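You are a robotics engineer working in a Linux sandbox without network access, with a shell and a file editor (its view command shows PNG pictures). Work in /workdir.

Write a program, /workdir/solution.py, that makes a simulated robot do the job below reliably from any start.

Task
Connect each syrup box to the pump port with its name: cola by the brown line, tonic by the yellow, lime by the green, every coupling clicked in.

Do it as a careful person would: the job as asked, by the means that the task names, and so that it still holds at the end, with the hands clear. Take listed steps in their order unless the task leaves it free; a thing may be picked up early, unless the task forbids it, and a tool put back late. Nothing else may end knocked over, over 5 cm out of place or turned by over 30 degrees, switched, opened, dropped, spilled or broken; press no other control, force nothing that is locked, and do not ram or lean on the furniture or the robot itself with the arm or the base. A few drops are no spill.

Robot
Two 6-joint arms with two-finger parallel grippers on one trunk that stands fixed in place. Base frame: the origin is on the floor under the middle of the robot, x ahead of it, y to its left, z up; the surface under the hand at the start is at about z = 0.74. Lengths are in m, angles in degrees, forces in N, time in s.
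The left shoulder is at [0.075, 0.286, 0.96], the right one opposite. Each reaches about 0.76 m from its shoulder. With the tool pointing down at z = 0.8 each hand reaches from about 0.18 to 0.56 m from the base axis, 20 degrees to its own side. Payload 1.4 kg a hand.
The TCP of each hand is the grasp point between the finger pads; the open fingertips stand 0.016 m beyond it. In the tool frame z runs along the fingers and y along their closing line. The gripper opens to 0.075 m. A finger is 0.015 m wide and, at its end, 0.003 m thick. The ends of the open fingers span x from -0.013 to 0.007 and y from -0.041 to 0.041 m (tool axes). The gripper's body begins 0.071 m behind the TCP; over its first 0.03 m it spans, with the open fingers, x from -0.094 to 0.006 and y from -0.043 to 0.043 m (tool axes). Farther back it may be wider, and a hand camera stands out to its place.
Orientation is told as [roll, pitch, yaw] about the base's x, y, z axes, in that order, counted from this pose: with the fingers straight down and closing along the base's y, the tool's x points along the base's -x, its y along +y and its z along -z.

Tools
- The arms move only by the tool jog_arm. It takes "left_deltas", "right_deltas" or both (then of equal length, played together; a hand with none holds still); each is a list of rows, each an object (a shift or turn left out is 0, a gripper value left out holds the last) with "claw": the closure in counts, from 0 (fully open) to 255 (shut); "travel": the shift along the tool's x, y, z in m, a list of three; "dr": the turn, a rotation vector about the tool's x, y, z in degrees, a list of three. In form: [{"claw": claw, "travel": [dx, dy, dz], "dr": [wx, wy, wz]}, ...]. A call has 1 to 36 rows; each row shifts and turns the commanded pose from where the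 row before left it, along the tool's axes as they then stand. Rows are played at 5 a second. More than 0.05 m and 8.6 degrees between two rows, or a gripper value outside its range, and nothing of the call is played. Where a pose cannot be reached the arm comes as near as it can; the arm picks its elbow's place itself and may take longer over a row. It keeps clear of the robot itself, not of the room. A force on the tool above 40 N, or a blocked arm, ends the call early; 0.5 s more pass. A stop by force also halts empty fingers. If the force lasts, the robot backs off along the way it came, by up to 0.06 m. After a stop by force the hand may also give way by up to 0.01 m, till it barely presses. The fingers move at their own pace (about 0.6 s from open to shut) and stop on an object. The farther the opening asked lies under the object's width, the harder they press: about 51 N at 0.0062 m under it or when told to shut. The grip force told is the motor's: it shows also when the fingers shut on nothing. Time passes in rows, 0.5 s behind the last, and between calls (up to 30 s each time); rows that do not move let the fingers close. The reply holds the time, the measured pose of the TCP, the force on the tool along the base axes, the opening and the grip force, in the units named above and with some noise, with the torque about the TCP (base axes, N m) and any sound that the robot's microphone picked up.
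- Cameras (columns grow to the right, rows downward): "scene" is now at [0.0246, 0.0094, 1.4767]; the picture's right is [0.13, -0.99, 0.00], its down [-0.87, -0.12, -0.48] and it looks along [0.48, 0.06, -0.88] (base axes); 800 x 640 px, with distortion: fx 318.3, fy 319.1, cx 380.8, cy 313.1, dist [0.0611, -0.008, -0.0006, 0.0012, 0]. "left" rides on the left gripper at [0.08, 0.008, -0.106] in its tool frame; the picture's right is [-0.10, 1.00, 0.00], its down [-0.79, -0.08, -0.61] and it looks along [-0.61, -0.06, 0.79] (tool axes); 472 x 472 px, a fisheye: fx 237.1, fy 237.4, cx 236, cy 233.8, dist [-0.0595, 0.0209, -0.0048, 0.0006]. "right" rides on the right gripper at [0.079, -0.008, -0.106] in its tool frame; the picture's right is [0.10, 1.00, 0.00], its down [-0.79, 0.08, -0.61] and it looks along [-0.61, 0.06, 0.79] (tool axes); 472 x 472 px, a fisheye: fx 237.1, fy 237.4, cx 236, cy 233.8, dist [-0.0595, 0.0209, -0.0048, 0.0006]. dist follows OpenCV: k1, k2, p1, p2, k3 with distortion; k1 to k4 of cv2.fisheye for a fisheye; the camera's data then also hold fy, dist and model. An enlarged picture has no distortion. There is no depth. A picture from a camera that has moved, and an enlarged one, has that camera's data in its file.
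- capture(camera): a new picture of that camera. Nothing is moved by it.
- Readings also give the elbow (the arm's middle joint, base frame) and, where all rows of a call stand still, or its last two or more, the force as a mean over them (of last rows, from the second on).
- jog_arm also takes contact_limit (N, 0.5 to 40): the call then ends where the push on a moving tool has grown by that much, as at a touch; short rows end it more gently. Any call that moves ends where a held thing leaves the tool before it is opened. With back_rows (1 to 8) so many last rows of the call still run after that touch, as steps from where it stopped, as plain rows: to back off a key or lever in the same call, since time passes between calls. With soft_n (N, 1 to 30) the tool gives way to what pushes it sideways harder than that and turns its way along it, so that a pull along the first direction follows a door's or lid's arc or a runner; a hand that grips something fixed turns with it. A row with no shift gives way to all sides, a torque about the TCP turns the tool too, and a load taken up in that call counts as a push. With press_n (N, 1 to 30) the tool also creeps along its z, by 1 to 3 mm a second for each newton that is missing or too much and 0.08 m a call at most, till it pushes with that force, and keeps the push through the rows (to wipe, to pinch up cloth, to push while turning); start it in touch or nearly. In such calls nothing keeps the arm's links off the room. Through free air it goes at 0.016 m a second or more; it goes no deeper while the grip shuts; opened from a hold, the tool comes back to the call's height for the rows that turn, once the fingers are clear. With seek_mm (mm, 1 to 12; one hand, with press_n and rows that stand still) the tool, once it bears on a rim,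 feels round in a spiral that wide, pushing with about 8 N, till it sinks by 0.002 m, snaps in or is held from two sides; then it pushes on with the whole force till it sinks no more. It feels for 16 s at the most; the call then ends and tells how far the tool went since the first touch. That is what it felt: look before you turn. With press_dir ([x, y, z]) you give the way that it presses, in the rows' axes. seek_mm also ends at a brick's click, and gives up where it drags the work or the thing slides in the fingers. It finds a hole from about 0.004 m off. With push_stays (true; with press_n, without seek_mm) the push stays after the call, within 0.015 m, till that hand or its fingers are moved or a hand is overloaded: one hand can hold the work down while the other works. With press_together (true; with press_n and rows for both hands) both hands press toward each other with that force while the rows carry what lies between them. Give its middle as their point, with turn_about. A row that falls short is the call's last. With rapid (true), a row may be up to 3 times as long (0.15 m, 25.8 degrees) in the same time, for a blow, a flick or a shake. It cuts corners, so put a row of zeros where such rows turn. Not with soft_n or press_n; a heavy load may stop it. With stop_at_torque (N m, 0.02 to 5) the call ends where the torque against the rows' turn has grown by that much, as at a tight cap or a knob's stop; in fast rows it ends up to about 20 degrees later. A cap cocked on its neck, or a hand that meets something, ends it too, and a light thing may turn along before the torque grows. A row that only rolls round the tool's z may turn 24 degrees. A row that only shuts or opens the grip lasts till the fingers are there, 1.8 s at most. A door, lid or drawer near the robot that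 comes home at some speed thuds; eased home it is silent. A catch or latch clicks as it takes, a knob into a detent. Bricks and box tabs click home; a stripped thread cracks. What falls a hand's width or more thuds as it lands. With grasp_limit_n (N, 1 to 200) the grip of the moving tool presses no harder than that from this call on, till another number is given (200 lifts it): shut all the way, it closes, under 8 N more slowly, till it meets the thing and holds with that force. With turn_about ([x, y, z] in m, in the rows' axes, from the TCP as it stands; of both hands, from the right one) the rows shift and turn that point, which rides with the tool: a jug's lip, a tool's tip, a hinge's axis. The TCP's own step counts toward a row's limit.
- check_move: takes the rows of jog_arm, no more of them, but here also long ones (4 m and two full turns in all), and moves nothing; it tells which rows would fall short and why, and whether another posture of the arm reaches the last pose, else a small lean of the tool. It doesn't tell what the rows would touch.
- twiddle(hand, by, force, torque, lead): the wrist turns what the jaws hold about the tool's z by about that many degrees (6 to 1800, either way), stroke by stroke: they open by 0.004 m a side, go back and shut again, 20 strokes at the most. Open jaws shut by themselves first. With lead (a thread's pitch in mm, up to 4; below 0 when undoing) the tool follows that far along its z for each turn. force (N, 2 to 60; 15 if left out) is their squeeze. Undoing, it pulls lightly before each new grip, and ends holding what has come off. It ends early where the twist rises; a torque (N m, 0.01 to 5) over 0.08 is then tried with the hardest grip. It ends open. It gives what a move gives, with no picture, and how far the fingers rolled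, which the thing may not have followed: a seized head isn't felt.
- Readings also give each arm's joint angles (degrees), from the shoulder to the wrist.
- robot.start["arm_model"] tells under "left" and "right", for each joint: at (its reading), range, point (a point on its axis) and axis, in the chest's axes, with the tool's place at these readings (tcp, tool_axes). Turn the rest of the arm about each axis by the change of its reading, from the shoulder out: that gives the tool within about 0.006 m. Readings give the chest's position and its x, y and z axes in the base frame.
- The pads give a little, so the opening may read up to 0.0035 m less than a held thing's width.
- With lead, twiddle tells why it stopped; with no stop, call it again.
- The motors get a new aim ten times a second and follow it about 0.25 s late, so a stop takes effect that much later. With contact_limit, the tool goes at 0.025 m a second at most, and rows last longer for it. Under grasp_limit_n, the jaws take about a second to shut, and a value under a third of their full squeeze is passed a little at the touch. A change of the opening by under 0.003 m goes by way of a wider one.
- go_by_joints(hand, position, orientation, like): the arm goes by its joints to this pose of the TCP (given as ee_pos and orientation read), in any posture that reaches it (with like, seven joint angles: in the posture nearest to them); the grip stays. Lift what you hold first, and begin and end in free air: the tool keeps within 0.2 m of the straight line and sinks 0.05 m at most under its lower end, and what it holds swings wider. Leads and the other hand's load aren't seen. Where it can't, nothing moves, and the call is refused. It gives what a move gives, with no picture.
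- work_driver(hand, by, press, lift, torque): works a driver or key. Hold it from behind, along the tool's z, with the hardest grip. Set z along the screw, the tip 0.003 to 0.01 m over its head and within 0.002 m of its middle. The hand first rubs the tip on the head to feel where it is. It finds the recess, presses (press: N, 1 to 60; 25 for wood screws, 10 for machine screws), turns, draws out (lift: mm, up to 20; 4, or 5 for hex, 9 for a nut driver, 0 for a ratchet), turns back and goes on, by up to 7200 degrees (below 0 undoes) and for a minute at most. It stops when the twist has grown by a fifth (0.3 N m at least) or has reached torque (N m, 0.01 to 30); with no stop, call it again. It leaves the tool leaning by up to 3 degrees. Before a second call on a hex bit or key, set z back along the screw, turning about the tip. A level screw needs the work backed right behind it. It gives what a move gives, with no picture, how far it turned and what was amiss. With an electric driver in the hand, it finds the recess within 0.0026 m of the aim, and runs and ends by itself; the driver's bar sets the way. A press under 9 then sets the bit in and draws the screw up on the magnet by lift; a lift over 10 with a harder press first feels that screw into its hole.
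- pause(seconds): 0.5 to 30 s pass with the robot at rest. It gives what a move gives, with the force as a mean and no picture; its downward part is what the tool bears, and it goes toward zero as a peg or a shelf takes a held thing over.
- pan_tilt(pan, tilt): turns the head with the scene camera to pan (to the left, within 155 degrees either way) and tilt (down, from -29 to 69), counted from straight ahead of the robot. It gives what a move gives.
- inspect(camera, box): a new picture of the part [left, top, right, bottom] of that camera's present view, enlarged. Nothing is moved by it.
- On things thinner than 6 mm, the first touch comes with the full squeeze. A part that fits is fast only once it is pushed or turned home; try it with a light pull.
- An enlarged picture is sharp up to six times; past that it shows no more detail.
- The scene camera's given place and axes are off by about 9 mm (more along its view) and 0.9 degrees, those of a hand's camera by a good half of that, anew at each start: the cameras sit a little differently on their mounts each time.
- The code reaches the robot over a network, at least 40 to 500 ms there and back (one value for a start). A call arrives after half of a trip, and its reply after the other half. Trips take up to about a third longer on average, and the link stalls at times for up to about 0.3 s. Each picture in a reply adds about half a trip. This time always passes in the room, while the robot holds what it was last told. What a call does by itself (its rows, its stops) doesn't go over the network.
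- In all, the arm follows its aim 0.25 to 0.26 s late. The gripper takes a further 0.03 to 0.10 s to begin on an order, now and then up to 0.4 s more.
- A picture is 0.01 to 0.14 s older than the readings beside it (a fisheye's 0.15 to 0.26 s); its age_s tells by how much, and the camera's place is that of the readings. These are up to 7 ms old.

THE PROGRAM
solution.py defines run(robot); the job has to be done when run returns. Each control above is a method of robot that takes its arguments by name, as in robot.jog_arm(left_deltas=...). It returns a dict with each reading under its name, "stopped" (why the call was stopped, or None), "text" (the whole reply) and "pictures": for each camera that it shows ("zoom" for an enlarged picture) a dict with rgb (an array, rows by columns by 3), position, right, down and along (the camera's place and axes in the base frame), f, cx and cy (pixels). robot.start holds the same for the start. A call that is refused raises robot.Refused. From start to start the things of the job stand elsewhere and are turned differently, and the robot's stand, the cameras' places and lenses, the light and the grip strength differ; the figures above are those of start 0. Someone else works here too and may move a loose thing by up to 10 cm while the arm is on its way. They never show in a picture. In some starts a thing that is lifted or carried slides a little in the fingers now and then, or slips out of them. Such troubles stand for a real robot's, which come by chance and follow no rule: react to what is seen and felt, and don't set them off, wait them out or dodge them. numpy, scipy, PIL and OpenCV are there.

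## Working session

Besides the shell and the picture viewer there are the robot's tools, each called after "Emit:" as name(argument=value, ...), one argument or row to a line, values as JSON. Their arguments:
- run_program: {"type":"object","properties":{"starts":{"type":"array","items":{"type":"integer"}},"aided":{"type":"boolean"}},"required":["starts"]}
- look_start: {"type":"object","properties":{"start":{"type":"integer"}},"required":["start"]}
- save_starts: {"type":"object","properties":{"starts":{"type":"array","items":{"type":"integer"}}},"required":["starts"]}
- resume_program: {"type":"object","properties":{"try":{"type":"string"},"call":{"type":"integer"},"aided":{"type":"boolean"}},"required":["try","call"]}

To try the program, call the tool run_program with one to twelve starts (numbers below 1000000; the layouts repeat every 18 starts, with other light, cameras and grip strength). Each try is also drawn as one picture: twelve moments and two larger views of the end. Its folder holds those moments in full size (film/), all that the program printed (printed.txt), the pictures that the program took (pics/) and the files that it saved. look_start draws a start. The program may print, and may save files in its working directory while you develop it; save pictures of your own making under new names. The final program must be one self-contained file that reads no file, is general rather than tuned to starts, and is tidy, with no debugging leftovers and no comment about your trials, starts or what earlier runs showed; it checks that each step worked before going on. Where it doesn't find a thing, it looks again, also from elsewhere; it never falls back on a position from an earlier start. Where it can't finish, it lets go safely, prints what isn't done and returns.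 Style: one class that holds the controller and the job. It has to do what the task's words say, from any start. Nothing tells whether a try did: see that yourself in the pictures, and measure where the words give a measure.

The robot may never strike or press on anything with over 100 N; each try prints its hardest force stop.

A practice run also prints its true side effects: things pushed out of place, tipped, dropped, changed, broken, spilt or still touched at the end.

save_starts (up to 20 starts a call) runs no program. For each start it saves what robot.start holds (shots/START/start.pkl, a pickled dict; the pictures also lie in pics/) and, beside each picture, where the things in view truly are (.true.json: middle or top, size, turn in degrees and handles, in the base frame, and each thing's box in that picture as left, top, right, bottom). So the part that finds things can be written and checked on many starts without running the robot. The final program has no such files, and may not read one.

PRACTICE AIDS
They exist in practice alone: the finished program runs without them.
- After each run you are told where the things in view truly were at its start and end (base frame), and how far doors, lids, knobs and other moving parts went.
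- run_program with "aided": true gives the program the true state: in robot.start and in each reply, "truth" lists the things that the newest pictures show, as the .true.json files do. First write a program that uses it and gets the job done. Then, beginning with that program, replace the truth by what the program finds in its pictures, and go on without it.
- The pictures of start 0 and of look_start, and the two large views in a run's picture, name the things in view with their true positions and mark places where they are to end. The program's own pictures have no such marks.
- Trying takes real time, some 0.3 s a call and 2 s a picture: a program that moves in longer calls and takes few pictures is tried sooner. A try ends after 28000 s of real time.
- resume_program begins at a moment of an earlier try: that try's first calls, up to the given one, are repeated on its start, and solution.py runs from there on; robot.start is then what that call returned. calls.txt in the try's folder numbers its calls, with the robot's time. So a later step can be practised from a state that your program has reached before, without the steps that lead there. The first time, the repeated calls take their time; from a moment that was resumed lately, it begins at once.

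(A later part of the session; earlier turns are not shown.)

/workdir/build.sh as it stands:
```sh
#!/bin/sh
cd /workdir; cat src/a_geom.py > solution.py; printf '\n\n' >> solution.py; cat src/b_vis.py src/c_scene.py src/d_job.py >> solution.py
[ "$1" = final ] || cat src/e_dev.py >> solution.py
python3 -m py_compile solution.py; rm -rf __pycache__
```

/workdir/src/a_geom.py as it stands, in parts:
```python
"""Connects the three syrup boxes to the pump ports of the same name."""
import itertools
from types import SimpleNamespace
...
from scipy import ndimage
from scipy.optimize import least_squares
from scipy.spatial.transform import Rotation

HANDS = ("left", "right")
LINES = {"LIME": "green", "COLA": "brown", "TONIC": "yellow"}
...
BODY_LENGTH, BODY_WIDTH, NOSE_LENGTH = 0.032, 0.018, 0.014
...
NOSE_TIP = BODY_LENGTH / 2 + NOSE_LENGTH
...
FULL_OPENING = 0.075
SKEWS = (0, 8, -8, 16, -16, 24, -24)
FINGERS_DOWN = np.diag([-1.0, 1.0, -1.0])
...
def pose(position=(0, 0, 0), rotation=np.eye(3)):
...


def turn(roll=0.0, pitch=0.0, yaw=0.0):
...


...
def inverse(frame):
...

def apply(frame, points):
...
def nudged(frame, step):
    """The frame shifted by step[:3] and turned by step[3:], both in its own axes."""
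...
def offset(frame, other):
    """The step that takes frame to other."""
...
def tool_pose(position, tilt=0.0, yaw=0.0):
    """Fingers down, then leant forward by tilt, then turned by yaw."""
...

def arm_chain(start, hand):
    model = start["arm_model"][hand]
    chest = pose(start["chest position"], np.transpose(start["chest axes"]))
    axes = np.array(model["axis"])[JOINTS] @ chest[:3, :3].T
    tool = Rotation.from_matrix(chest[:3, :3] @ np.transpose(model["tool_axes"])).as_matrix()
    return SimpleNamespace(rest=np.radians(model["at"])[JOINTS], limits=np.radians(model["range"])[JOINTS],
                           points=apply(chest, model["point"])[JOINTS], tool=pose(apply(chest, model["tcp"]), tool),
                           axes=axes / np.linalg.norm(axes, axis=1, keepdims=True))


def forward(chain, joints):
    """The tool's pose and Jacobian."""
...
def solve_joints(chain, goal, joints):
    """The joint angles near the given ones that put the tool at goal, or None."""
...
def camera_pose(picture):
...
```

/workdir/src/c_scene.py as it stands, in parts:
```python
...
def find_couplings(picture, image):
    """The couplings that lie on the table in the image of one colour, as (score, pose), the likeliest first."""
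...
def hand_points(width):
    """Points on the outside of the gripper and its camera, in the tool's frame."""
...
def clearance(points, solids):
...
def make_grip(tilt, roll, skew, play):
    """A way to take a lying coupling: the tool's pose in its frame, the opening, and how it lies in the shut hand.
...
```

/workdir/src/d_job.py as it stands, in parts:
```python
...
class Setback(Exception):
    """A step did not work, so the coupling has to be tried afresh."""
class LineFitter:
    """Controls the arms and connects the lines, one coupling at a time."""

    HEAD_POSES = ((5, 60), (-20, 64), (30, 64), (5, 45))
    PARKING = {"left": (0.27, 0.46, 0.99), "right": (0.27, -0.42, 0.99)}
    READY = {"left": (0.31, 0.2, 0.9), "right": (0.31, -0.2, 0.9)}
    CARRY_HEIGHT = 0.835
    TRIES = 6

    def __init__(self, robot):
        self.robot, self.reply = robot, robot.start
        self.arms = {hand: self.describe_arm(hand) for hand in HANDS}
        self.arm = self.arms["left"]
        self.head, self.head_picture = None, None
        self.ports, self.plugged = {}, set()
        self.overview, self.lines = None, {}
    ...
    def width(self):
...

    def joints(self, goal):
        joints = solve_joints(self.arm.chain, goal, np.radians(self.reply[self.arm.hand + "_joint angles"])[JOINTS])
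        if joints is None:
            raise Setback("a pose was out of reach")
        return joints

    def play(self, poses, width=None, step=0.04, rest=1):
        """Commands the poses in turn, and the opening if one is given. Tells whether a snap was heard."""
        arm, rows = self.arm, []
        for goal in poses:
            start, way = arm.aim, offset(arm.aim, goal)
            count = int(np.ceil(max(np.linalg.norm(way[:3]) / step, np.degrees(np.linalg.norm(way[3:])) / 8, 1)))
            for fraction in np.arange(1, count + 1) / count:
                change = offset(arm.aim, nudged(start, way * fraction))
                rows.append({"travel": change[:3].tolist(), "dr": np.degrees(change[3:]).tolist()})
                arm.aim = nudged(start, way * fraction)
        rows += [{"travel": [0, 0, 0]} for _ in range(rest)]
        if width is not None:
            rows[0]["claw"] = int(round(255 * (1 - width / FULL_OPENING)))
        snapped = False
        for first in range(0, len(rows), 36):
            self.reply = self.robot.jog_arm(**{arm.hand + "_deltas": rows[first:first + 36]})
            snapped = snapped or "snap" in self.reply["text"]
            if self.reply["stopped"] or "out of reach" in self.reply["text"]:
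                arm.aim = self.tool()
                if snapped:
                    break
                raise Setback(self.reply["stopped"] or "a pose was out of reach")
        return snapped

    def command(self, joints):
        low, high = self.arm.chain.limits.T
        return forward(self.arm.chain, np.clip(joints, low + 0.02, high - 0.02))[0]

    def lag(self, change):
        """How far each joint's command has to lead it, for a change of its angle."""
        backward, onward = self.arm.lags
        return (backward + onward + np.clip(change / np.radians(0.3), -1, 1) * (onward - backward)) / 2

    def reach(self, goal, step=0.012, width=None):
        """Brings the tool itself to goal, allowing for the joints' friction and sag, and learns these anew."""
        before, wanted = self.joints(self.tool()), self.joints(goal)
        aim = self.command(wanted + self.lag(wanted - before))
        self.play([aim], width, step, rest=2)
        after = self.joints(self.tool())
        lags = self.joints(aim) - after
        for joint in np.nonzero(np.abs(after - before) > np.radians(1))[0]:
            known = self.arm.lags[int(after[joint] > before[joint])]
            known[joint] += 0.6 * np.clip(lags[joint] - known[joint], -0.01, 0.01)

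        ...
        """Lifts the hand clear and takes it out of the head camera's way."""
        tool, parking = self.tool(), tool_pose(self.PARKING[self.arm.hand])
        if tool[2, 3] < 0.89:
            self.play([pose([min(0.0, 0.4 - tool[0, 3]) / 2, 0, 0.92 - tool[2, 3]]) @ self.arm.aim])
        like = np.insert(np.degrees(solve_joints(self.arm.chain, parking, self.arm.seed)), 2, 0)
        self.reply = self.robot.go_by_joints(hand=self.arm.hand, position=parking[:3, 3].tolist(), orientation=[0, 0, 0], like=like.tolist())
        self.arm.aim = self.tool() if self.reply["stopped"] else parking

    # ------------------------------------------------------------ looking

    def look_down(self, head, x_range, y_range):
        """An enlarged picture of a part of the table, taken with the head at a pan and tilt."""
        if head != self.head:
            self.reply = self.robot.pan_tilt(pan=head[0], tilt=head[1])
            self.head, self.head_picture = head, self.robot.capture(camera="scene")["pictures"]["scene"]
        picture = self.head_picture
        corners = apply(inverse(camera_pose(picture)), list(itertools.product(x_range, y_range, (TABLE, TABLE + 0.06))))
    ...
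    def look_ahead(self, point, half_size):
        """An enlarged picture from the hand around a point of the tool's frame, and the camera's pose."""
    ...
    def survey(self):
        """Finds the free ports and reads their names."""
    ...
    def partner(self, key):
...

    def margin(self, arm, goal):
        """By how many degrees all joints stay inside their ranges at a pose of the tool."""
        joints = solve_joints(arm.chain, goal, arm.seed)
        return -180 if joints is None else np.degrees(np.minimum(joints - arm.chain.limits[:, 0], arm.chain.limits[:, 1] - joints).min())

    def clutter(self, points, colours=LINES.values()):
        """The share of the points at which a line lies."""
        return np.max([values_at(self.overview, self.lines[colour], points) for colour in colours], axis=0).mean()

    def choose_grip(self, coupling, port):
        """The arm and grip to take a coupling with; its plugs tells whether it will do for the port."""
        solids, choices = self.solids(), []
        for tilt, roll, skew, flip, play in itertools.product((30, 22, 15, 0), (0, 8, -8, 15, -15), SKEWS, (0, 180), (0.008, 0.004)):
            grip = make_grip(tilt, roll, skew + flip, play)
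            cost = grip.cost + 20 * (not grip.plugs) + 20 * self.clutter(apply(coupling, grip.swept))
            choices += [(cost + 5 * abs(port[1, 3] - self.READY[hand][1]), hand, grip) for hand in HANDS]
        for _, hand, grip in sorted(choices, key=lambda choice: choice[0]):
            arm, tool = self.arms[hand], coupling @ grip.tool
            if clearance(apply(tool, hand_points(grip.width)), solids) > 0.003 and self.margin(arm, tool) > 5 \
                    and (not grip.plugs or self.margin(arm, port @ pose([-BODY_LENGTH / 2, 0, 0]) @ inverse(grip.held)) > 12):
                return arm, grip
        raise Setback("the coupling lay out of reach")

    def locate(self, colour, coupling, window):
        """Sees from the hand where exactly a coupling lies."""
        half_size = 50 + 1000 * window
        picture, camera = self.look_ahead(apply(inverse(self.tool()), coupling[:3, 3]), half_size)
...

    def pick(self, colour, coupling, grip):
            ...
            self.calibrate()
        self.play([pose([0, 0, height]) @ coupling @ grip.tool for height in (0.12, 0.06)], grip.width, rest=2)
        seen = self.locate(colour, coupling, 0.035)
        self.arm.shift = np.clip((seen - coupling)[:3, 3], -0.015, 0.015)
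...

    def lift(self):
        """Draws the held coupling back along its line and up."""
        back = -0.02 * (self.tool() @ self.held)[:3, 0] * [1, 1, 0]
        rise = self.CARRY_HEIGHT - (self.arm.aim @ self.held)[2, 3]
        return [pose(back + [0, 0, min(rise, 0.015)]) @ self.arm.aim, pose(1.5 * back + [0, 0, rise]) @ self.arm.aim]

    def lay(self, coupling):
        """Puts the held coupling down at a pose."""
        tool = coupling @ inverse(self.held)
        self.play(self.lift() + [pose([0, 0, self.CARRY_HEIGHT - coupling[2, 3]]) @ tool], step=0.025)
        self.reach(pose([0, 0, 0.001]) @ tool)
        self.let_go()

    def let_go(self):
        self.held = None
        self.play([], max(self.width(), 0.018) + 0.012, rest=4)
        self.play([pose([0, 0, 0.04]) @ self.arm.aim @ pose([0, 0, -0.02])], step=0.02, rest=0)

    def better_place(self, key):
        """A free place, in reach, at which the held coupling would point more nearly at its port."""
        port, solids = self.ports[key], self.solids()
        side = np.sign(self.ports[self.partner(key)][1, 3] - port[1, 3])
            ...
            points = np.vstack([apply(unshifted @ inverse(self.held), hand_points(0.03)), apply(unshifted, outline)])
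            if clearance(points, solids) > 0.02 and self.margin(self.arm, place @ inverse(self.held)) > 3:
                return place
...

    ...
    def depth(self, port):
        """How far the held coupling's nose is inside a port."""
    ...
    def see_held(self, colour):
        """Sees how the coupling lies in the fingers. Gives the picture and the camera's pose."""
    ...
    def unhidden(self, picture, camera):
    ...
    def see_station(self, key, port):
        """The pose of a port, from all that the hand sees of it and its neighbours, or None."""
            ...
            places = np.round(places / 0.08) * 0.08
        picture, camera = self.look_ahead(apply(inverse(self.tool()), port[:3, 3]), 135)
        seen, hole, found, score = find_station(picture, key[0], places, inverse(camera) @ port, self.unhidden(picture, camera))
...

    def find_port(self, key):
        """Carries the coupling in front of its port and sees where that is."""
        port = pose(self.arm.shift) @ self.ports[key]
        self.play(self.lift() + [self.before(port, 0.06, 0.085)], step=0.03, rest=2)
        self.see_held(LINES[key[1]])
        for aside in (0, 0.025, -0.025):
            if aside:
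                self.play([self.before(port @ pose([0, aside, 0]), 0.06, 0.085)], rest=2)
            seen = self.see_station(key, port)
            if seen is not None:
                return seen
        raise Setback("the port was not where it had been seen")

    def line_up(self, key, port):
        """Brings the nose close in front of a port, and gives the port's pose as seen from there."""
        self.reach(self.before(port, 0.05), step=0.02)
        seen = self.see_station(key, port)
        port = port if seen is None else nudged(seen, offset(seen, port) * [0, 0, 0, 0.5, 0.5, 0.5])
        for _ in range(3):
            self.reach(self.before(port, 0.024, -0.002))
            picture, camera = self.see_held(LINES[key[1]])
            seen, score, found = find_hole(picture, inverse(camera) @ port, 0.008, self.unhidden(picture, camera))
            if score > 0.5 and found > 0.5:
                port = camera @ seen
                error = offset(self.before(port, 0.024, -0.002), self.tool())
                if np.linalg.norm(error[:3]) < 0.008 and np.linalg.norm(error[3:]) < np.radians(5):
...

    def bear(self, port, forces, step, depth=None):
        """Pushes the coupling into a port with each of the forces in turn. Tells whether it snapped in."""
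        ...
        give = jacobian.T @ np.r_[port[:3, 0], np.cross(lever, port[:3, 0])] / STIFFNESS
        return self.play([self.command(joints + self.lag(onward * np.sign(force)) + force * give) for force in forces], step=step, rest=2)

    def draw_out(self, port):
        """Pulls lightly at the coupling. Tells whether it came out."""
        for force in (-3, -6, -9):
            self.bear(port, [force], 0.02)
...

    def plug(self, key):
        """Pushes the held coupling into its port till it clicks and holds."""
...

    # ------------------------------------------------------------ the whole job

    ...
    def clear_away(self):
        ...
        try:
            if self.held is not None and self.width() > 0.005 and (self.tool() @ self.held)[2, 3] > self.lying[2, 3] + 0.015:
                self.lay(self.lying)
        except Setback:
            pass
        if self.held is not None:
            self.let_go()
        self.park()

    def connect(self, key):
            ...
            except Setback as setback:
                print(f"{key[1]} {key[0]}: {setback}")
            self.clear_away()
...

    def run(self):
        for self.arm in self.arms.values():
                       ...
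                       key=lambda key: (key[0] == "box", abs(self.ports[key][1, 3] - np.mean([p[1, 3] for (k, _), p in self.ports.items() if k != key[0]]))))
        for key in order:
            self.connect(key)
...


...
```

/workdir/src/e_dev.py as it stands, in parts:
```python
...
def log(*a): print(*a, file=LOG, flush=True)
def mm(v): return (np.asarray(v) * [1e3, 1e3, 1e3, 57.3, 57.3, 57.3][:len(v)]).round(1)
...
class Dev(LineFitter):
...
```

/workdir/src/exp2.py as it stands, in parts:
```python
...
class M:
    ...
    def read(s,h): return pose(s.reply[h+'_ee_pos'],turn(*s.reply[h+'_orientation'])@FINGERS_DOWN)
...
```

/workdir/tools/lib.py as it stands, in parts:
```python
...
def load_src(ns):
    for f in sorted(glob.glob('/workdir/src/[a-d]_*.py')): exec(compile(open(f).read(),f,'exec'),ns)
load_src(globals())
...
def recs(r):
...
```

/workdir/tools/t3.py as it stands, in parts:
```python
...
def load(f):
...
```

View /workdir/v/a.png

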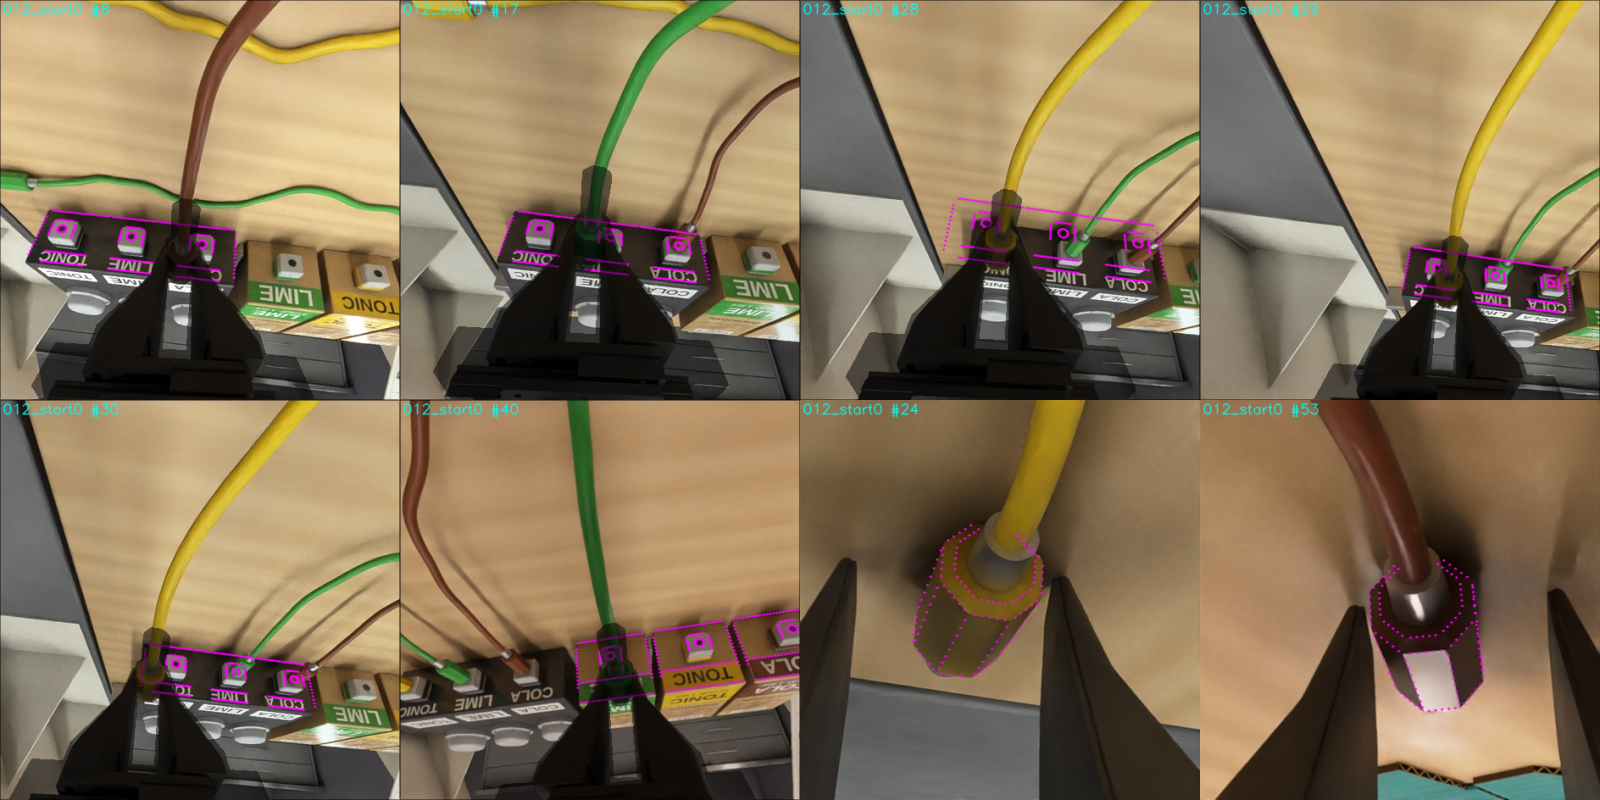

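```bash
cd /workdir; cat > tools/ed.py <<'EOF'
def sub(path, old, new, count=1):
    s=open(path).read(); assert old in s, ('missing', old[:80]); open(path,'w').write(s.replace(old,new) if count==0 else s.replace(old,new,count))
def block(path, start, end, new):
    s=open(path).read(); i=s.index(start); j=s.index(end,i+len(start)) if end else len(s); open(path,'w').write(s[:i]+new+s[j:])
A,B,C,D,E=('/workdir/src/'+f for f in('a_geom.py','b_vis.py','c_scene.py','d_job.py','e_dev.py'))
EOF
python3 - <<'EOF'
exec(open('tools/ed.py').read())
block(D,'    def joints(self, goal):','    # ------------------------------------------------------------ looking','''    def joints(self, goal):
        joints = solve_joints(self.arm.chain, goal, self.arm.seed)
        if joints is None:
            raise Setback("a pose was out of reach")
        return joints

    def command(self, joints):
        """The tool's pose at joint angles, kept inside their ranges."""
        low, high = self.arm.chain.limits.T
        return forward(self.arm.chain, np.clip(joints, low + 0.035, high - 0.035))[0]

    def play(self, poses, width=None, step=0.04, rest=1):
        """Commands the poses in turn, and the opening if one is given. Tells whether a snap was heard."""
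        arm, path = self.arm, [self.arm.aim]
        for start, goal in itertools.pairwise([arm.aim, *poses]):
            way = offset(start, goal)
            count = int(np.ceil(max(np.linalg.norm(way[:3]) / step, np.degrees(np.linalg.norm(way[3:])) / 7.5, 1)))
            path += [self.command(self.joints(nudged(start, way * (k + 1) / count))) for k in range(count)]
        rows, arm.aim, snapped = rows_along(path + rest * path[-1:]), path[-1], False
        if width is not None:
            rows[0]["claw"] = int(round(255 * (1 - width / FULL_OPENING)))
        for first in range(0, len(rows), 36):
            self.reply = self.robot.jog_arm(**{arm.hand + "_deltas": rows[first:first + 36]})
            snapped = snapped or "snap" in self.reply["text"]
            if self.reply["stopped"] or "out of reach" in self.reply["text"]:
                arm.aim = self.tool()
                if snapped:
                    break
                raise Setback(self.reply["stopped"] or "a pose was out of reach")
        return snapped

    def lag(self, change):
        """How far each joint's command has to lead it, for a change of its angle."""
        backward, onward = self.arm.lags
        return (backward + onward + np.clip(change / np.radians(0.3), -1, 1) * (onward - backward)) / 2

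    def reach(self, goal, via=(), width=None, step=0.012):
        """Brings the tool itself to goal, allowing for the joints' friction and sag, and learns these anew."""
        before, wanted = self.joints(via[-1] if via else self.tool()), self.joints(goal)
        self.play([*via, self.command(wanted + self.lag(wanted - before))], width, step, rest=1)
        after = self.joints(self.tool())
        lead, moved = self.joints(self.arm.aim) - after, np.abs(after - before) > np.radians(2.5 if via else 0.8)
        surprise = lead - np.where(moved, self.lag(after - before), np.clip(lead, *self.arm.lags))
        onward = np.where(moved, after > before, surprise > 0)
        self.arm.lags += np.clip(surprise, -0.025, 0.025) * np.where([~onward, onward], 0.7, 0.35)

    def park(self):
        """Lifts the hand clear and takes it out of the head camera's way."""
        tool, parking = self.tool(), tool_pose(self.PARKING[self.arm.hand])
        if tool[2, 3] < 0.89:
            with contextlib.suppress(Setback):
                self.play([pose([min(0.0, 0.4 - tool[0, 3]) / 2, 0, 0.92 - tool[2, 3]]) @ self.arm.aim], rest=0)
        like = np.insert(np.degrees(self.joints(parking)), 2, 0).tolist()
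        self.reply = self.robot.go_by_joints(hand=self.arm.hand, position=parking[:3, 3].tolist(), orientation=[0, 0, 0], like=like)
        self.arm.aim = self.tool() if self.reply["stopped"] else parking

''')
sub(A,'import itertools','import contextlib\nimport itertools')
sub(A,'from scipy.optimize import least_squares\n','')
sub(A,'def arm_chain(','''def rows_along(path):
    """The rows of a jog that lead from the first pose of a path through the others."""
    steps = [offset(start, goal) for start, goal in itertools.pairwise(path)]
    return [{"travel": step[:3].tolist(), "dr": np.degrees(step[3:]).tolist()} for step in steps]


def arm_chain(''')
block(D,'    def choose_grip(','    def locate(','''    def passable(self, arm, tool):
        """Whether an arm gets down to a pose, with some room to spare, without meeting the robot itself."""
        path = [arm.aim] + [pose([-0.012, 0, height]) @ tool for height in (0.12, 0.06, 0)]
        return "short by" not in self.robot.check_move(**{arm.hand + "_deltas": rows_along(path)})["text"]

    def choose_grip(self, coupling, port):
        """The arm and grip to take a coupling with; its plugs tells whether it will do for the port."""
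        solids, choices = self.solids(), []
        for style in itertools.product((30, 22, 15, 0), (0, 8, -8, 15, -15), SKEWS, (0, 180), (0.008, 0.004)):
            grip = make_grip(style[0], style[1], style[2] + style[3], style[4])
            cost = grip.cost + 20 * (not grip.plugs) + 20 * self.clutter(apply(coupling, grip.swept))
            choices += [(cost + 5 * abs(port[1, 3] - self.READY[hand][1]), hand, grip) for hand in HANDS]
        for _, hand, grip in sorted(choices, key=lambda choice: choice[0]):
            arm, tool, seated = self.arms[hand], coupling @ grip.tool, port @ pose([-BODY_LENGTH / 2, 0, 0]) @ inverse(grip.held)
            if clearance(apply(tool, hand_points(grip.width)), solids) > 0.003 and self.margin(arm, tool) > 6 \\
                    and (not grip.plugs or self.margin(arm, seated) > 12) and self.passable(arm, tool):
                return arm, grip
        raise Setback("the coupling lay out of reach")

''')
sub(D,'''        self.play([pose([0, 0, height]) @ coupling @ grip.tool for height in (0.12, 0.06)], grip.width, rest=2)
''','''        self.reach(pose([0, 0, 0.06]) @ coupling @ grip.tool, [pose([0, 0, 0.12]) @ coupling @ grip.tool], grip.width, step=0.04)
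''')
block(D,'    def lift(self):','    def better_place(','''    def lift(self):
        """The poses that raise the held coupling, first drawing it out from under whatever is over it."""
        coupling = self.tool() @ self.held
        over = apply(pose(-self.arm.shift) @ coupling, list(itertools.product((0, 0.016, NOSE_TIP), (-0.009, 0.009), (0.02, 0.04))))
        back = -0.025 * coupling[:3, 0] * [1, 1, 0] * (clearance(over, self.solids()) < 0.008)
        rise = self.CARRY_HEIGHT - coupling[2, 3]
        return [pose(back + [0, 0, height]) @ self.arm.aim for height in (min(rise, 0.008), rise)]

    def lay(self, coupling):
        """Puts the held coupling down at a pose."""
        tool = coupling @ inverse(self.held)
        self.reach(pose([0, 0, 0.001]) @ tool, self.lift() + [pose([0, 0, self.CARRY_HEIGHT - coupling[2, 3]]) @ tool], step=0.025)
        self.let_go()

    def let_go(self):
        self.held = None
        with contextlib.suppress(Setback):
            self.play([], max(self.width(), BODY_WIDTH) + 0.012, rest=3)
            self.play([pose([0, 0, 0.04]) @ self.arm.aim @ pose([0, 0, -0.02])], step=0.02, rest=0)

''')
block(D,'    def find_port(','    def bear(','''    def find_port(self, key):
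        """Carries the coupling to its port and looks down at that from beside it."""
        port, via = pose(self.arm.shift) @ self.ports[key], self.lift()
        side = np.sign(self.lying[1, 3] - self.ports[self.partner(key)][1, 3])
        for aside in (0.035, -0.035, 0.06):
            self.reach(self.before(port @ pose([0, side * aside, 0]), 0.025, self.CARRY_HEIGHT - port[2, 3]), via, step=0.035)
            seen, via = self.see_station(key, port), []
            if seen is not None:
                return seen
        raise Setback("the port was not where it had been seen")

    def line_up(self, key, port):
        """Brings the nose close in front of a port, and gives the port's pose as seen from there."""
        for gap in (0.024, 0.036, 0.024, 0.036):
            self.reach(self.before(port, gap, -0.002), step=0.018)
            picture, camera = self.see_held(LINES[key[1]])
            seen, score, found = find_hole(picture, inverse(camera) @ port, 0.008, self.unhidden(picture, camera))
            if score > 0.5 and found > 0.5:
                port = camera @ seen
                error = offset(self.before(port, gap, -0.002), self.tool())
                if np.linalg.norm(error[:3]) < 0.01 and np.linalg.norm(error[3:]) < np.radians(5):
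                    return port
        raise Setback("the hole was not to be seen")

''')
sub(D,'picture, camera = self.look_ahead(apply(inverse(self.tool()), port[:3, 3]), 135)','picture, camera = self.look_ahead(apply(inverse(self.tool()), apply(port, [0, places.mean() / 2, 0])), 110)')
block(D,'    def plug(self, key):','    # ------------------------------------------------------------ the whole job','''    def push_home(self, port):
        """Enters the hole and pushes, leaning a little each way if need be. Tells whether the coupling snapped in."""
        self.reach(self.before(port, -0.002), step=0.008)
        if self.bear(port, (1, 2, 3, 4, 5, 6, 7, 8), 0.012):
            return True
        for pitch, yaw in ((0, 0), (0, 0), (0, 3), (0, -3), (3, 0), (-3, 0)):
            if self.depth(port) < 0.003:
                break
            forces = (10, 13, 16, 19, 22, 24, 24, 18, 12, 6)
            if self.bear(port @ pose(rotation=turn(0, pitch, yaw)), forces, 0.045, self.depth(port) + 0.005):
                return True
        return False

    def holds(self, port):
        """Whether the coupling withstands a light pull."""
        seated = self.depth(port)
        self.bear(port, (2, 0, -3, -6), 0.03)
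        return self.depth(port) > seated - 0.014

    def plug(self, key):
        """Pushes the held coupling into its port till it clicks and holds."""
        port = self.find_port(key)
        for _ in range(3):
            port = self.line_up(key, port)
            if self.push_home(port) and self.holds(port):
                self.bear(port, [0], 0.03)
                self.plugged.add(key)
                slide = pose([max(self.depth(port) - NOSE_LENGTH, 0), 0, 0])
                self.ports.update({other: self.ports[other] @ slide for other in self.ports if other == key or other[0] == key[0] == "pump"})
                return self.let_go()
            if not self.draw_out(port):
                raise Setback("the coupling stuck")
        raise Setback("the coupling did not click in")

''')
sub(D,'for force in (-3, -6, -9):','for force in (0, -3, -6, -9):')
sub(D,'for force in forces], step=step, rest=2)','for force in forces], step=step)')
sub(D,'CARRY_HEIGHT = 0.835','CARRY_HEIGHT = 0.87')
sub(D,'''        try:
            if self.held is not None and self.width() > 0.005 and (self.tool() @ self.held)[2, 3] > self.lying[2, 3] + 0.015:
                self.lay(self.lying)
        except Setback:
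            pass
''','''        if self.held is not None and self.width() > 0.005 and (self.tool() @ self.held)[2, 3] > self.lying[2, 3] + 0.015:
            with contextlib.suppress(Setback):
                self.lay(self.lying)
''')
block(D,'    def run(self):','        for key in order:','''    def order(self):
        return sorted((key for key in self.ports if self.partner(key) in self.ports),
                      key=lambda key: (key[0] == "box", abs(self.ports[key][1, 3] - np.mean([p[1, 3] for (k, _), p in self.ports.items() if k != key[0]]))))

    def run(self):
        for self.arm in self.arms.values():
            self.play([tool_pose(self.PARKING[self.arm.hand])], rest=0)
        self.survey()
''')
sub(D,'for key in order:','for key in self.order():')
sub(D,'TRIES = 6','TRIES = 5')
block(E,'    def reach(','    def bear(','''    def reach(self, goal, via=(), width=None, step=0.012):
        q0 = self.joints(self.tool()); super().reach(goal, via, width, step); q = self.joints(self.tool())
        log('    reach err', mm((self.tool() - goal)[:3, 3]), 'moved', np.degrees(q - q0).round(0), 'miss', np.degrees(self.joints(goal) - q).round(1), 't', self.reply['t'])
    def passable(self, arm, tool):
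        path = [arm.aim] + [pose([-0.012, 0, height]) @ tool for height in (0.12, 0.06, 0)]
        r = super().passable(arm, tool)
        if not r or not getattr(self, 'told', 0): self.told = 1; log('   check', r, self.robot.check_move(**{arm.hand + "_deltas": rows_along(path)})["text"][:300].replace('\\n', ' | '))
        return r
    def order(self):
        k = 'AUHT'[int(self.robot.start['pictures']['scene']['f'] * 10) % 4]
        text = dict(A='pC pL pT bL bT bC', U='pC pL bL bT pT bC', H='pC pL bL pT bT bC', T='pC bL bT bC pL pT')[k]; print('order', k); log('order', k)
        return [({'p': 'pump', 'b': 'box'}[w[0]], {n[0]: n for n in LINES}[w[1]]) for w in text.split()]
''')
sub(D,'''                print(f"{key[1]} {key[0]}: {setback}")''','''                print(f"{key[1]} {key[0]}: {setback}")''')
EOF
./build.sh; cat > tools/fake.py <<'EOF'
# a dry run against a robot that replays recorded results, to catch slips in the code
exec(open('/workdir/tools/lib.py').read())
S=pickle.load(open('/workdir/shots/0/start.pkl','rb')); R=recs('012_start0')
class Fake:
    Refused=RuntimeError
    def __init__(s): s.start=S; s.r=dict(S); s.T={h:pose(S[h+'_ee_pos'],turn(*S[h+'_orientation'])@FINGERS_DOWN) for h in HANDS}; s.n=0
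    def out(s,text=''):
        for h in HANDS: s.r[h+'_ee_pos']=s.T[h][:3,3]; s.r[h+'_orientation']=Rotation.from_matrix(s.T[h][:3,:3]@FINGERS_DOWN).as_euler('xyz',degrees=True)
        s.r.update(text=text,stopped=None,t=s.r['t']+1); return dict(s.r)
    def jog_arm(s,**k):
        (h,rows),=k.items(); h=h.split('_')[0]; assert 1<=len(rows)<=36; s.n+=len(rows)
        for r in rows:
            assert np.linalg.norm(r['travel'])<=.05 and np.linalg.norm(r['dr'])<=8.6,r
            s.T[h]=nudged(s.T[h],np.r_[r['travel'],np.radians(r['dr'])])
            if 'claw' in r: s.r[h+'_width']=max(.0165,.075*(1-r['claw']/255))
        return s.out('heard: snap' if sys._getframe(3).f_locals.get('forces',[0])[0]==10 else '')
    def go_by_joints(s,hand,position,orientation,like): s.T[hand]=tool_pose(position); return s.out()
    def check_move(s,**k): return {'text':''}
    def pan_tilt(s,**k): return s.out()
    def capture(s,camera): return S
    def inspect(s,camera,box):
        if camera=='scene':
            s.k=getattr(s,'k',-1)+1; return {'pictures':{'zoom':R[min(s.k,2)]['args'][0]}}
        c=s.T[camera]@inverse(pose(S[camera+'_ee_pos'],turn(*S[camera+'_orientation'])@FINGERS_DOWN))@camera_pose(S['pictures'][camera])
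        return {'pictures':{'zoom':{**R[5]['args'][0],'position':c[:3,3],'right':c[:3,0],'down':c[:3,1],'along':c[:3,2]}}}
def find_fingers(p,e,w): return e,1,1
def find_lying_coupling(p,c,e,w): return e,1,1
find_held_coupling=find_lying_coupling
def find_hole(p,e,w,c): return e,1,1
def find_station(p,k,pl,e,c): return e,1,1,1
import os; os.chdir('/tmp'); exec(open('/workdir/src/e_dev.py').read())
Dev.depth=lambda s,p:.014
f=Fake(); t0=time.time(); run(f); print('rows',f.n,'%.1fs'%(time.time()-t0))
EOF
python3 tools/fake.py; grep -E "choice|SETB" /tmp/log.txt
```

```text
order T
COLA box: a pose was out of reach
COLA box: a pose was out of reach
COLA box: a pose was out of reach
COLA box: a pose was out of reach
COLA box: a pose was out of reach
LIME pump: a pose was out of reach
LIME pump: a pose was out of reach
LIME pump: a pose was out of reach
LIME pump: a pose was out of reach
LIME pump: a pose was out of reach
TONIC pump: a pose was out of reach
TONIC pump: a pose was out of reach
TONIC pump: a pose was out of reach
TONIC pump: a pose was out of reach
TONIC pump: a pose was out of reach
Not done: the brown line is not connected to the COLA box port.
Not done: the green line is not connected to the LIME pump port.
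Not done: the yellow line is not connected to the TONIC pump port.
attempts 18 plugged 3 t 120.0
rows 819 76.3s
  grip choice right rpy [  0. -30.   0.] w 0.034 True clutter 0.04 margin 8 1.1s
  grip choice left rpy [  0. -30.   0.] w 0.034 True clutter 0.01 margin 12 1.3s
  grip choice left rpy [  0. -30.   0.] w 0.034 True clutter 0.01 margin 10 1.4s
  grip choice left rpy [ 17.2 -28.9  -8.5] w 0.034 True clutter 0.04 margin 25 4.6s
  SETBACK a pose was out of reach t 50.0
  grip choice left rpy [ 17.2 -28.9  -8.5] w 0.034 True clutter 0.04 margin 25 4.1s
  SETBACK a pose was out of reach t 51.0
  grip choice left rpy [ 17.2 -28.9  -8.5] w 0.034 True clutter 0.04 margin 25 4.6s
  SETBACK a pose was out of reach t 52.0
  grip choice left rpy [ 17.2 -28.9  -8.5] w 0.034 True clutter 0.04 margin 25 4.6s
  SETBACK a pose was out of reach t 53.0
  grip choice left rpy [ 17.2 -28.9  -8.5] w 0.034 True clutter 0.04 margin 25 4.4s
  SETBACK a pose was out of reach t 54.0
  grip choice left rpy [  0. -30.   0.] w 0.034 True clutter 0.01 margin 12 1.8s
  SETBACK a pose was out of reach t 62.0
  grip choice left rpy [  0. -30.   0.] w 0.034 True clutter 0.01 margin 12 1.6s
  SETBACK a pose was out of reach t 74.0
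  grip choice left rpy [  0. -30.   0.] w 0.034 True clutter 0.01 margin 12 1.6s
  SETBACK a pose was out of reach t 86.0
  grip choice left rpy [  0. -30.   0.] w 0.034 True clutter 0.01 margin 12 1.6s
  SETBACK a pose was out of reach t 98.0
  grip choice left rpy [  0. -30.   0.] w 0.034 True clutter 0.01 margin 12 1.6s
  SETBACK a pose was out of reach t 110.0
  grip choice right rpy [-17.2 -28.9   8.5] w 0.034 True clutter 0.01 margin 35 3.6s
  SETBACK a pose was out of reach t 115.0
  grip choice right rpy [-17.2 -28.9   8.5] w 0.034 True clutter 0.01 margin 35 3.7s
  SETBACK a pose was out of reach t 116.0
  grip choice right rpy [-17.2 -28.9   8.5] w 0.034 True clutter 0.01 margin 35 3.3s
  SETBACK a pose was out of reach t 117.0
  grip choice right rpy [-17.2 -28.9   8.5] w 0.034 True clutter 0.01 margin 35 3.8s
  SETBACK a pose was out of reach t 118.0
  grip choice right rpy [-17.2 -28.9   8.5] w 0.034 True clutter 0.01 margin 35 4.2s
  SETBACK a pose was out of reach t 119.0
```

```bash
cd /workdir; python3 - <<'EOF'
exec(open('tools/ed.py').read())
block(D,'    def margin(','    def clutter(','''    def margin(self, arm, goal, rise=0.0):
        """By how many degrees all joints stay inside their ranges at a pose of the tool, and so much above it."""
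        margins = []
        for height in {0.0, rise}:
            joints = solve_joints(arm.chain, pose([0, 0, height]) @ goal, arm.seed)
            if joints is None:
                return -180
            margins += [joints - arm.chain.limits[:, 0], arm.chain.limits[:, 1] - joints]
        return np.degrees(np.min(margins))

''')
sub(D,'self.margin(arm, tool) > 6','self.margin(arm, tool, 0.125) > 6')
sub(D,'self.margin(arm, seated) > 12','self.margin(arm, seated, 0.03) > 12')
sub(D,'self.margin(self.arm, place @ inverse(self.held)) > 3','self.margin(self.arm, place @ inverse(self.held), 0.125) > 3')
sub(D,'''            self.reach(self.before(port @ pose([0, side * aside, 0]), 0.025, self.CARRY_HEIGHT - port[2, 3]), via, step=0.035)
            seen, via = self.see_station(key, port), []
            if seen is not None:
                return seen
''','''            lookout = self.before(port @ pose([0, side * aside, 0]), 0.025, self.CARRY_HEIGHT - port[2, 3])
            if self.margin(self.arm, lookout) > 5:
                self.reach(lookout, via, step=0.035)
                seen, via = self.see_station(key, port), []
                if seen is not None:
                    return seen
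''')
sub('tools/fake.py',"import os;","_fc=find_couplings\ndef find_couplings(p,i):\n    r=_fc(p,i)[:2]; m=CUR[0]; r.sort(key=lambda e:abs(e[1][1,3]-m.ports[m.key][1,3])); return r\nimport os;")
EOF
./build.sh; python3 tools/fake.py; grep -E "choice|SETB" /tmp/log.txt
```

```text
order T
attempts 6 plugged 6 t 95.0
rows 634 21.1s
  grip choice right rpy [  0. -30.   0.] w 0.034 True clutter 0.04 margin 8 1.2s
  grip choice left rpy [  0. -30.   0.] w 0.034 True clutter 0.01 margin 12 1.1s
  grip choice left rpy [  0. -30.   0.] w 0.034 True clutter 0.01 margin 10 1.3s
  grip choice left rpy [  0. -30.   0.] w 0.034 True clutter 0.05 margin 13 1.5s
  grip choice right rpy [ -0. -30.   8.] w 0.029 True clutter 0.01 margin 29 1.4s
  grip choice right rpy [ -0. -30.   8.] w 0.037 True clutter 0.00 margin 10 1.5s
```

Emit:
run_program(
  starts=[0,18,36,54,3,5,11,14,16,17,9,7],
)

```text
start 0: the program ran to its end; ended at 368 s after 205 calls; force stops 2, the hardest at 40 N; side effects: none; picture: runs/013_start0/film.png
truly, at the start (base frame, m): green line middle [0.434, -0.007, 0.744]; green coupling middle [0.421, 0.259, 0.749], turned 180.0 degrees; green coupling middle [0.446, -0.272, 0.749], turned 180.0 degrees; brown line middle [0.39, 0.006, 0.744]; brown coupling middle [0.381, 0.272, 0.749], turned 179.0 degrees; brown coupling middle [0.399, -0.26, 0.749], turned 179.0 degrees; yellow line middle [0.307, 0.01, 0.744]; yellow coupling middle [0.301, 0.276, 0.749], turned 178.0 degrees; yellow coupling middle [0.313, -0.256, 0.749], turned 179.0 degrees; syrup pump unit middle [0.556, -0.141, 0.794], turned -89.0 degrees; lime syrup box middle [0.571, 0.05, 0.786], turned -90.0 degrees; tonic syrup box middle [0.571, 0.155, 0.786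], turned -90.0 degrees; teal takeaway box inner wall middle [0.405, 0.379, 0.741], turned to 0.0 degrees (shut 90.0, open 0.0); cola syrup box middle [0.571, 0.26, 0.786], turned -90.0 degrees; small purple bottle middle [0.35, -0.615, 0.802], turned 5.0 degrees; small green bottle middle [0.265, -0.615, 0.802], turned -14.0 degrees
truly, at the end (base frame, m): green line middle [0.386, -0.054, 0.755]; green coupling middle [0.477, 0.05, 0.782], turned 14.0 degrees; green coupling middle [0.475, -0.265, 0.749], turned -161.0 degrees; brown line middle [0.363, 0.091, 0.758]; brown coupling middle [0.477, 0.26, 0.782], turned -147.0 degrees; brown coupling middle [0.476, -0.061, 0.781], turned -142.0 degrees; yellow line middle [0.373, -0.033, 0.768]; yellow coupling middle [0.477, 0.154, 0.782], turned -131.0 degrees; yellow coupling middle [0.476, -0.219, 0.782], turned 87.0 degrees; teal takeaway box left front ear middle [0.307, 0.423, 0.741], turned to 0.0 degrees (shut 90.0, open 0.0); teal takeaway box left side middle [0.307, 0.528, 0.741], turned to 0.0 degrees (shut 90.0, open 0.0); small green bottle middle [0.265, -0.615, 0.802], turned -14.0 degrees; teal takeaway box front wall middle [0.405, 0.424, 0.741], turned to -0.0 degrees (shut 90.0, open 0.0); teal takeaway box wall top middle [0.405, 0.401, 0.741], turned to 0.0 degrees (shut 90.0, open 0.0); small purple bottle middle [0.35, -0.615, 0.802], turned 5.0 degrees; teal takeaway box middle [0.405, 0.528, 0.741], turned 0.0 degrees
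truly, parts that move: teal takeaway box inner wall turns from 90 (shut) to 0 (open) degrees: 0 at the start, 0 to 0 on the way, 0 at the end; teal takeaway box left front ear turns from 90 (shut) to 0 (open) degrees: 0 at the start, 0 to 0 on the way, 0 at the end; teal takeaway box left side turns from 90 (shut) to 0 (open) degrees: 0 at the start, 0 to 0 on the way, 0 at the end; teal takeaway box front wall turns from 90 (shut) to 0 (open) degrees: -0 at the start, -0 to -0 on the way, -0 at the end; teal takeaway box wall top turns from 90 (shut) to 0 (open) degrees: 0 at the start, 0 to 0 on the way, 0 at the end; teal takeaway box left back ear turns from 90 (shut) to 0 (open) degrees: 0 at the start, 0 to 0 on the way, 0 at the end; teal takeaway box right front ear turns from 90 (shut) to 0 (open) degrees: 0 at the start, 0 to 0 on the way, 0 at the end
order T
LIME pump: the fingers did not get round the coupling
LIME pump: the coupling was not where it had been seen
LIME pump: the fingers did not get round the coupling
LIME pump: the fingers did not get round the coupling
LIME pump: the fingers did not get round the coupling
TONIC pump: stopped in row 3 (right hand): the force on the tool passed its limit at 40 N (the readings are from after the stop); the commanded pose is now the measured one
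Not done: the green line is not connected to the LIME pump port.
attempts 11 plugged 5 t 368.0

start 18: the program ran to its end; ended at 597 s after 415 calls; force stops 10, the hardest at 44 N; side effects: none; picture: runs/013_start18/film.png
truly, at the start (base frame, m): green line middle [0.434, -0.007, 0.744]; green coupling middle [0.421, 0.259, 0.749], turned 180.0 degrees; green coupling middle [0.446, -0.272, 0.749], turned 180.0 degrees; brown line middle [0.39, 0.006, 0.744]; brown coupling middle [0.381, 0.272, 0.749], turned 179.0 degrees; brown coupling middle [0.399, -0.26, 0.749], turned 179.0 degrees; yellow line middle [0.307, 0.01, 0.744]; yellow coupling middle [0.301, 0.276, 0.749], turned 178.0 degrees; yellow coupling middle [0.313, -0.256, 0.749], turned 179.0 degrees; syrup pump unit middle [0.556, -0.141, 0.794], turned -89.0 degrees; lime syrup box middle [0.571, 0.05, 0.786], turned -90.0 degrees; tonic syrup box middle [0.571, 0.155, 0.786], turned -90.0 degrees; cola syrup box middle [0.571, 0.26, 0.786], turned -90.0 degrees; teal takeaway box inner wall middle [0.405, 0.379, 0.741], turned to 0.0 degrees (shut 90.0, open 0.0)
truly, at the end (base frame, m): green line middle [0.35, 0.034, 0.752]; green coupling middle [0.384, 0.28, 0.749], turned -111.0 degrees; green coupling middle [0.477, -0.14, 0.782], turned 152.0 degrees; brown line middle [0.383, 0.105, 0.755]; brown coupling middle [0.494, 0.317, 0.749], turned 126.0 degrees; brown coupling middle [0.476, -0.06, 0.782], turned -160.0 degrees; yellow line middle [0.292, -0.07, 0.752]; yellow coupling middle [0.219, 0.173, 0.749], turned -23.0 degrees; yellow coupling middle [0.477, -0.22, 0.782], turned 115.0 degrees; teal takeaway box left front ear middle [0.307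, 0.423, 0.741], turned to 0.0 degrees (shut 90.0, open 0.0); teal takeaway box left side middle [0.307, 0.528, 0.741], turned to 0.0 degrees (shut 90.0, open 0.0); teal takeaway box front wall middle [0.405, 0.424, 0.741], turned to -0.0 degrees (shut 90.0, open 0.0); small green bottle middle [0.265, -0.615, 0.802], turned -14.0 degrees; teal takeaway box wall top middle [0.405, 0.401, 0.741], turned to 0.0 degrees (shut 90.0, open 0.0); teal takeaway box middle [0.405, 0.528, 0.741], turned 0.0 degrees; teal takeaway box inner wall middle [0.405, 0.379, 0.741], turned to 0.0 degrees (shut 90.0, open 0.0)
truly, parts that move: teal takeaway box inner wall turns from 90 (shut) to 0 (open) degrees: 0 at the start, 0 to 0 on the way, 0 at the end; teal takeaway box left front ear turns from 90 (shut) to 0 (open) degrees: 0 at the start, 0 to 0 on the way, 0 at the end; teal takeaway box left side turns from 90 (shut) to 0 (open) degrees: 0 at the start, 0 to 0 on the way, 0 at the end; teal takeaway box front wall turns from 90 (shut) to 0 (open) degrees: -0 at the start, -0 to -0 on the way, -0 at the end; teal takeaway box wall top turns from 90 (shut) to 0 (open) degrees: 0 at the start, 0 to 0 on the way, 0 at the end; teal takeaway box left back ear turns from 90 (shut) to 0 (open) degrees: 0 at the start, 0 to 0 on the way, 0 at the end; teal takeaway box right front ear turns from 90 (shut) to 0 (open) degrees: 0 at the start, 0 to 0 on the way, 0 at the end
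order A
LIME box: stopped in row 10 (left hand): the arm was blocked (hand on something outside); the commanded pose is now the measured one
LIME box: stopped in row 3 (left hand): the force on the tool passed its limit at 41 N (the readings are from after the stop); the commanded pose is now the measured one
LIME box: stopped in row 4 (left hand): the force on the tool passed its limit at 42 N (the readings are from after the stop); the commanded pose is now the measured one
LIME box: stopped in row 3 (left hand): the force on the tool passed its limit at 42 N (the readings are from after the stop); the commanded pose is now the measured one
LIME box: the fingers did not get round the coupling
TONIC box: the fingers did not get round the coupling
TONIC box: the hole was not to be seen
TONIC box: the hole was not to be seen
TONIC box: stopped in row 8 (left hand): the arm was blocked (hand on something outside); the commanded pose is now the measured one
TONIC box: stopped in row 3 (left hand): the force on the tool passed its limit at 40 N (the readings are from after the stop); the commanded pose is now the measured one
COLA box: stopped in row 5 (left hand): the force on the tool passed its limit at 40 N (the readings are from after the stop); the commanded pose is now the measured one
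COLA box: stopped in row 5 (left hand): the force on the tool passed its limit at 40 N (the readings are from after the stop); the commanded pose is now the measured one
COLA box: the fingers did not get round the coupling
COLA box: stopped in row 5 (left hand): the force on the tool passed its limit at 44 N (the readings are from after the stop); the commanded pose is now the measured one
COLA box: stopped in row 4 (left hand): the force on the tool passed its limit at 42 N (the readings are from after the stop); the commanded pose is now the measured one
Not done: the green line is not connected to the LIME box port.
Not done: the brown line is not connected to the COLA box port.
Not done: the yellow line is not connected to the TONIC box port.
attempts 18 plugged 3 t 596.8

start 36: the program ran to its end; ended at 647 s after 385 calls; force stops 2, the hardest at 40 N; side effects: none; picture: runs/013_start36/film.png
truly, at the start (base frame, m): green line middle [0.434, -0.007, 0.744]; green coupling middle [0.421, 0.259, 0.749], turned 180.0 degrees; green coupling middle [0.446, -0.272, 0.749], turned 180.0 degrees; brown line middle [0.39, 0.006, 0.744]; brown coupling middle [0.381, 0.272, 0.749], turned 179.0 degrees; brown coupling middle [0.399, -0.26, 0.749], turned 179.0 degrees; yellow line middle [0.307, 0.01, 0.744]; yellow coupling middle [0.301, 0.276, 0.749], turned 178.0 degrees; yellow coupling middle [0.313, -0.256, 0.749], turned 179.0 degrees; syrup pump unit middle [0.556, -0.141, 0.794], turned -89.0 degrees; lime syrup box middle [0.571, 0.05, 0.786], turned -90.0 degrees; tonic syrup box middle [0.571, 0.155, 0.786], turned -90.0 degrees; cola syrup box middle [0.571, 0.26, 0.786], turned -90.0 degrees; teal takeaway box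 inner wall middle [0.405, 0.379, 0.741], turned to 0.0 degrees (shut 90.0, open 0.0); small purple bottle middle [0.35, -0.615, 0.802], turned 5.0 degrees; small green bottle middle [0.265, -0.615, 0.802], turned -14.0 degrees
truly, at the end (base frame, m): green line middle [0.405, -0.059, 0.753]; green coupling middle [0.477, 0.051, 0.782], turned 113.0 degrees; green coupling middle [0.432, -0.275, 0.749], turned 172.0 degrees; brown line middle [0.325, 0.109, 0.752]; brown coupling middle [0.477, 0.26, 0.782], turned -134.0 degrees; brown coupling middle [0.339, -0.136, 0.749], turned -164.0 degrees; yellow line middle [0.307, -0.014, 0.754]; yellow coupling middle [0.477, 0.154, 0.782], turned -74.0 degrees; yellow coupling middle [0.268, -0.257, 0.749], turned -153.0 degrees; teal takeaway box left front ear middle [0.307, 0.423, 0.741], turned to 0.0 degrees (shut 90.0, open 0.0); teal takeaway box left side middle [0.307, 0.528, 0.741], turned to 0.0 degrees (shut 90.0, open 0.0); small green bottle middle [0.265, -0.615, 0.802], turned -14.0 degrees; teal takeaway box front wall middle [0.405, 0.424, 0.741], turned to -0.0 degrees (shut 90.0, open 0.0); teal takeaway box wall top middle [0.405, 0.401, 0.741], turned to 0.0 degrees (shut 90.0, open 0.0); teal takeaway box middle [0.405, 0.528, 0.741], turned 0.0 degrees; teal takeaway box inner wall middle [0.405, 0.379, 0.741], turned to 0.0 degrees (shut 90.0, open 0.0)
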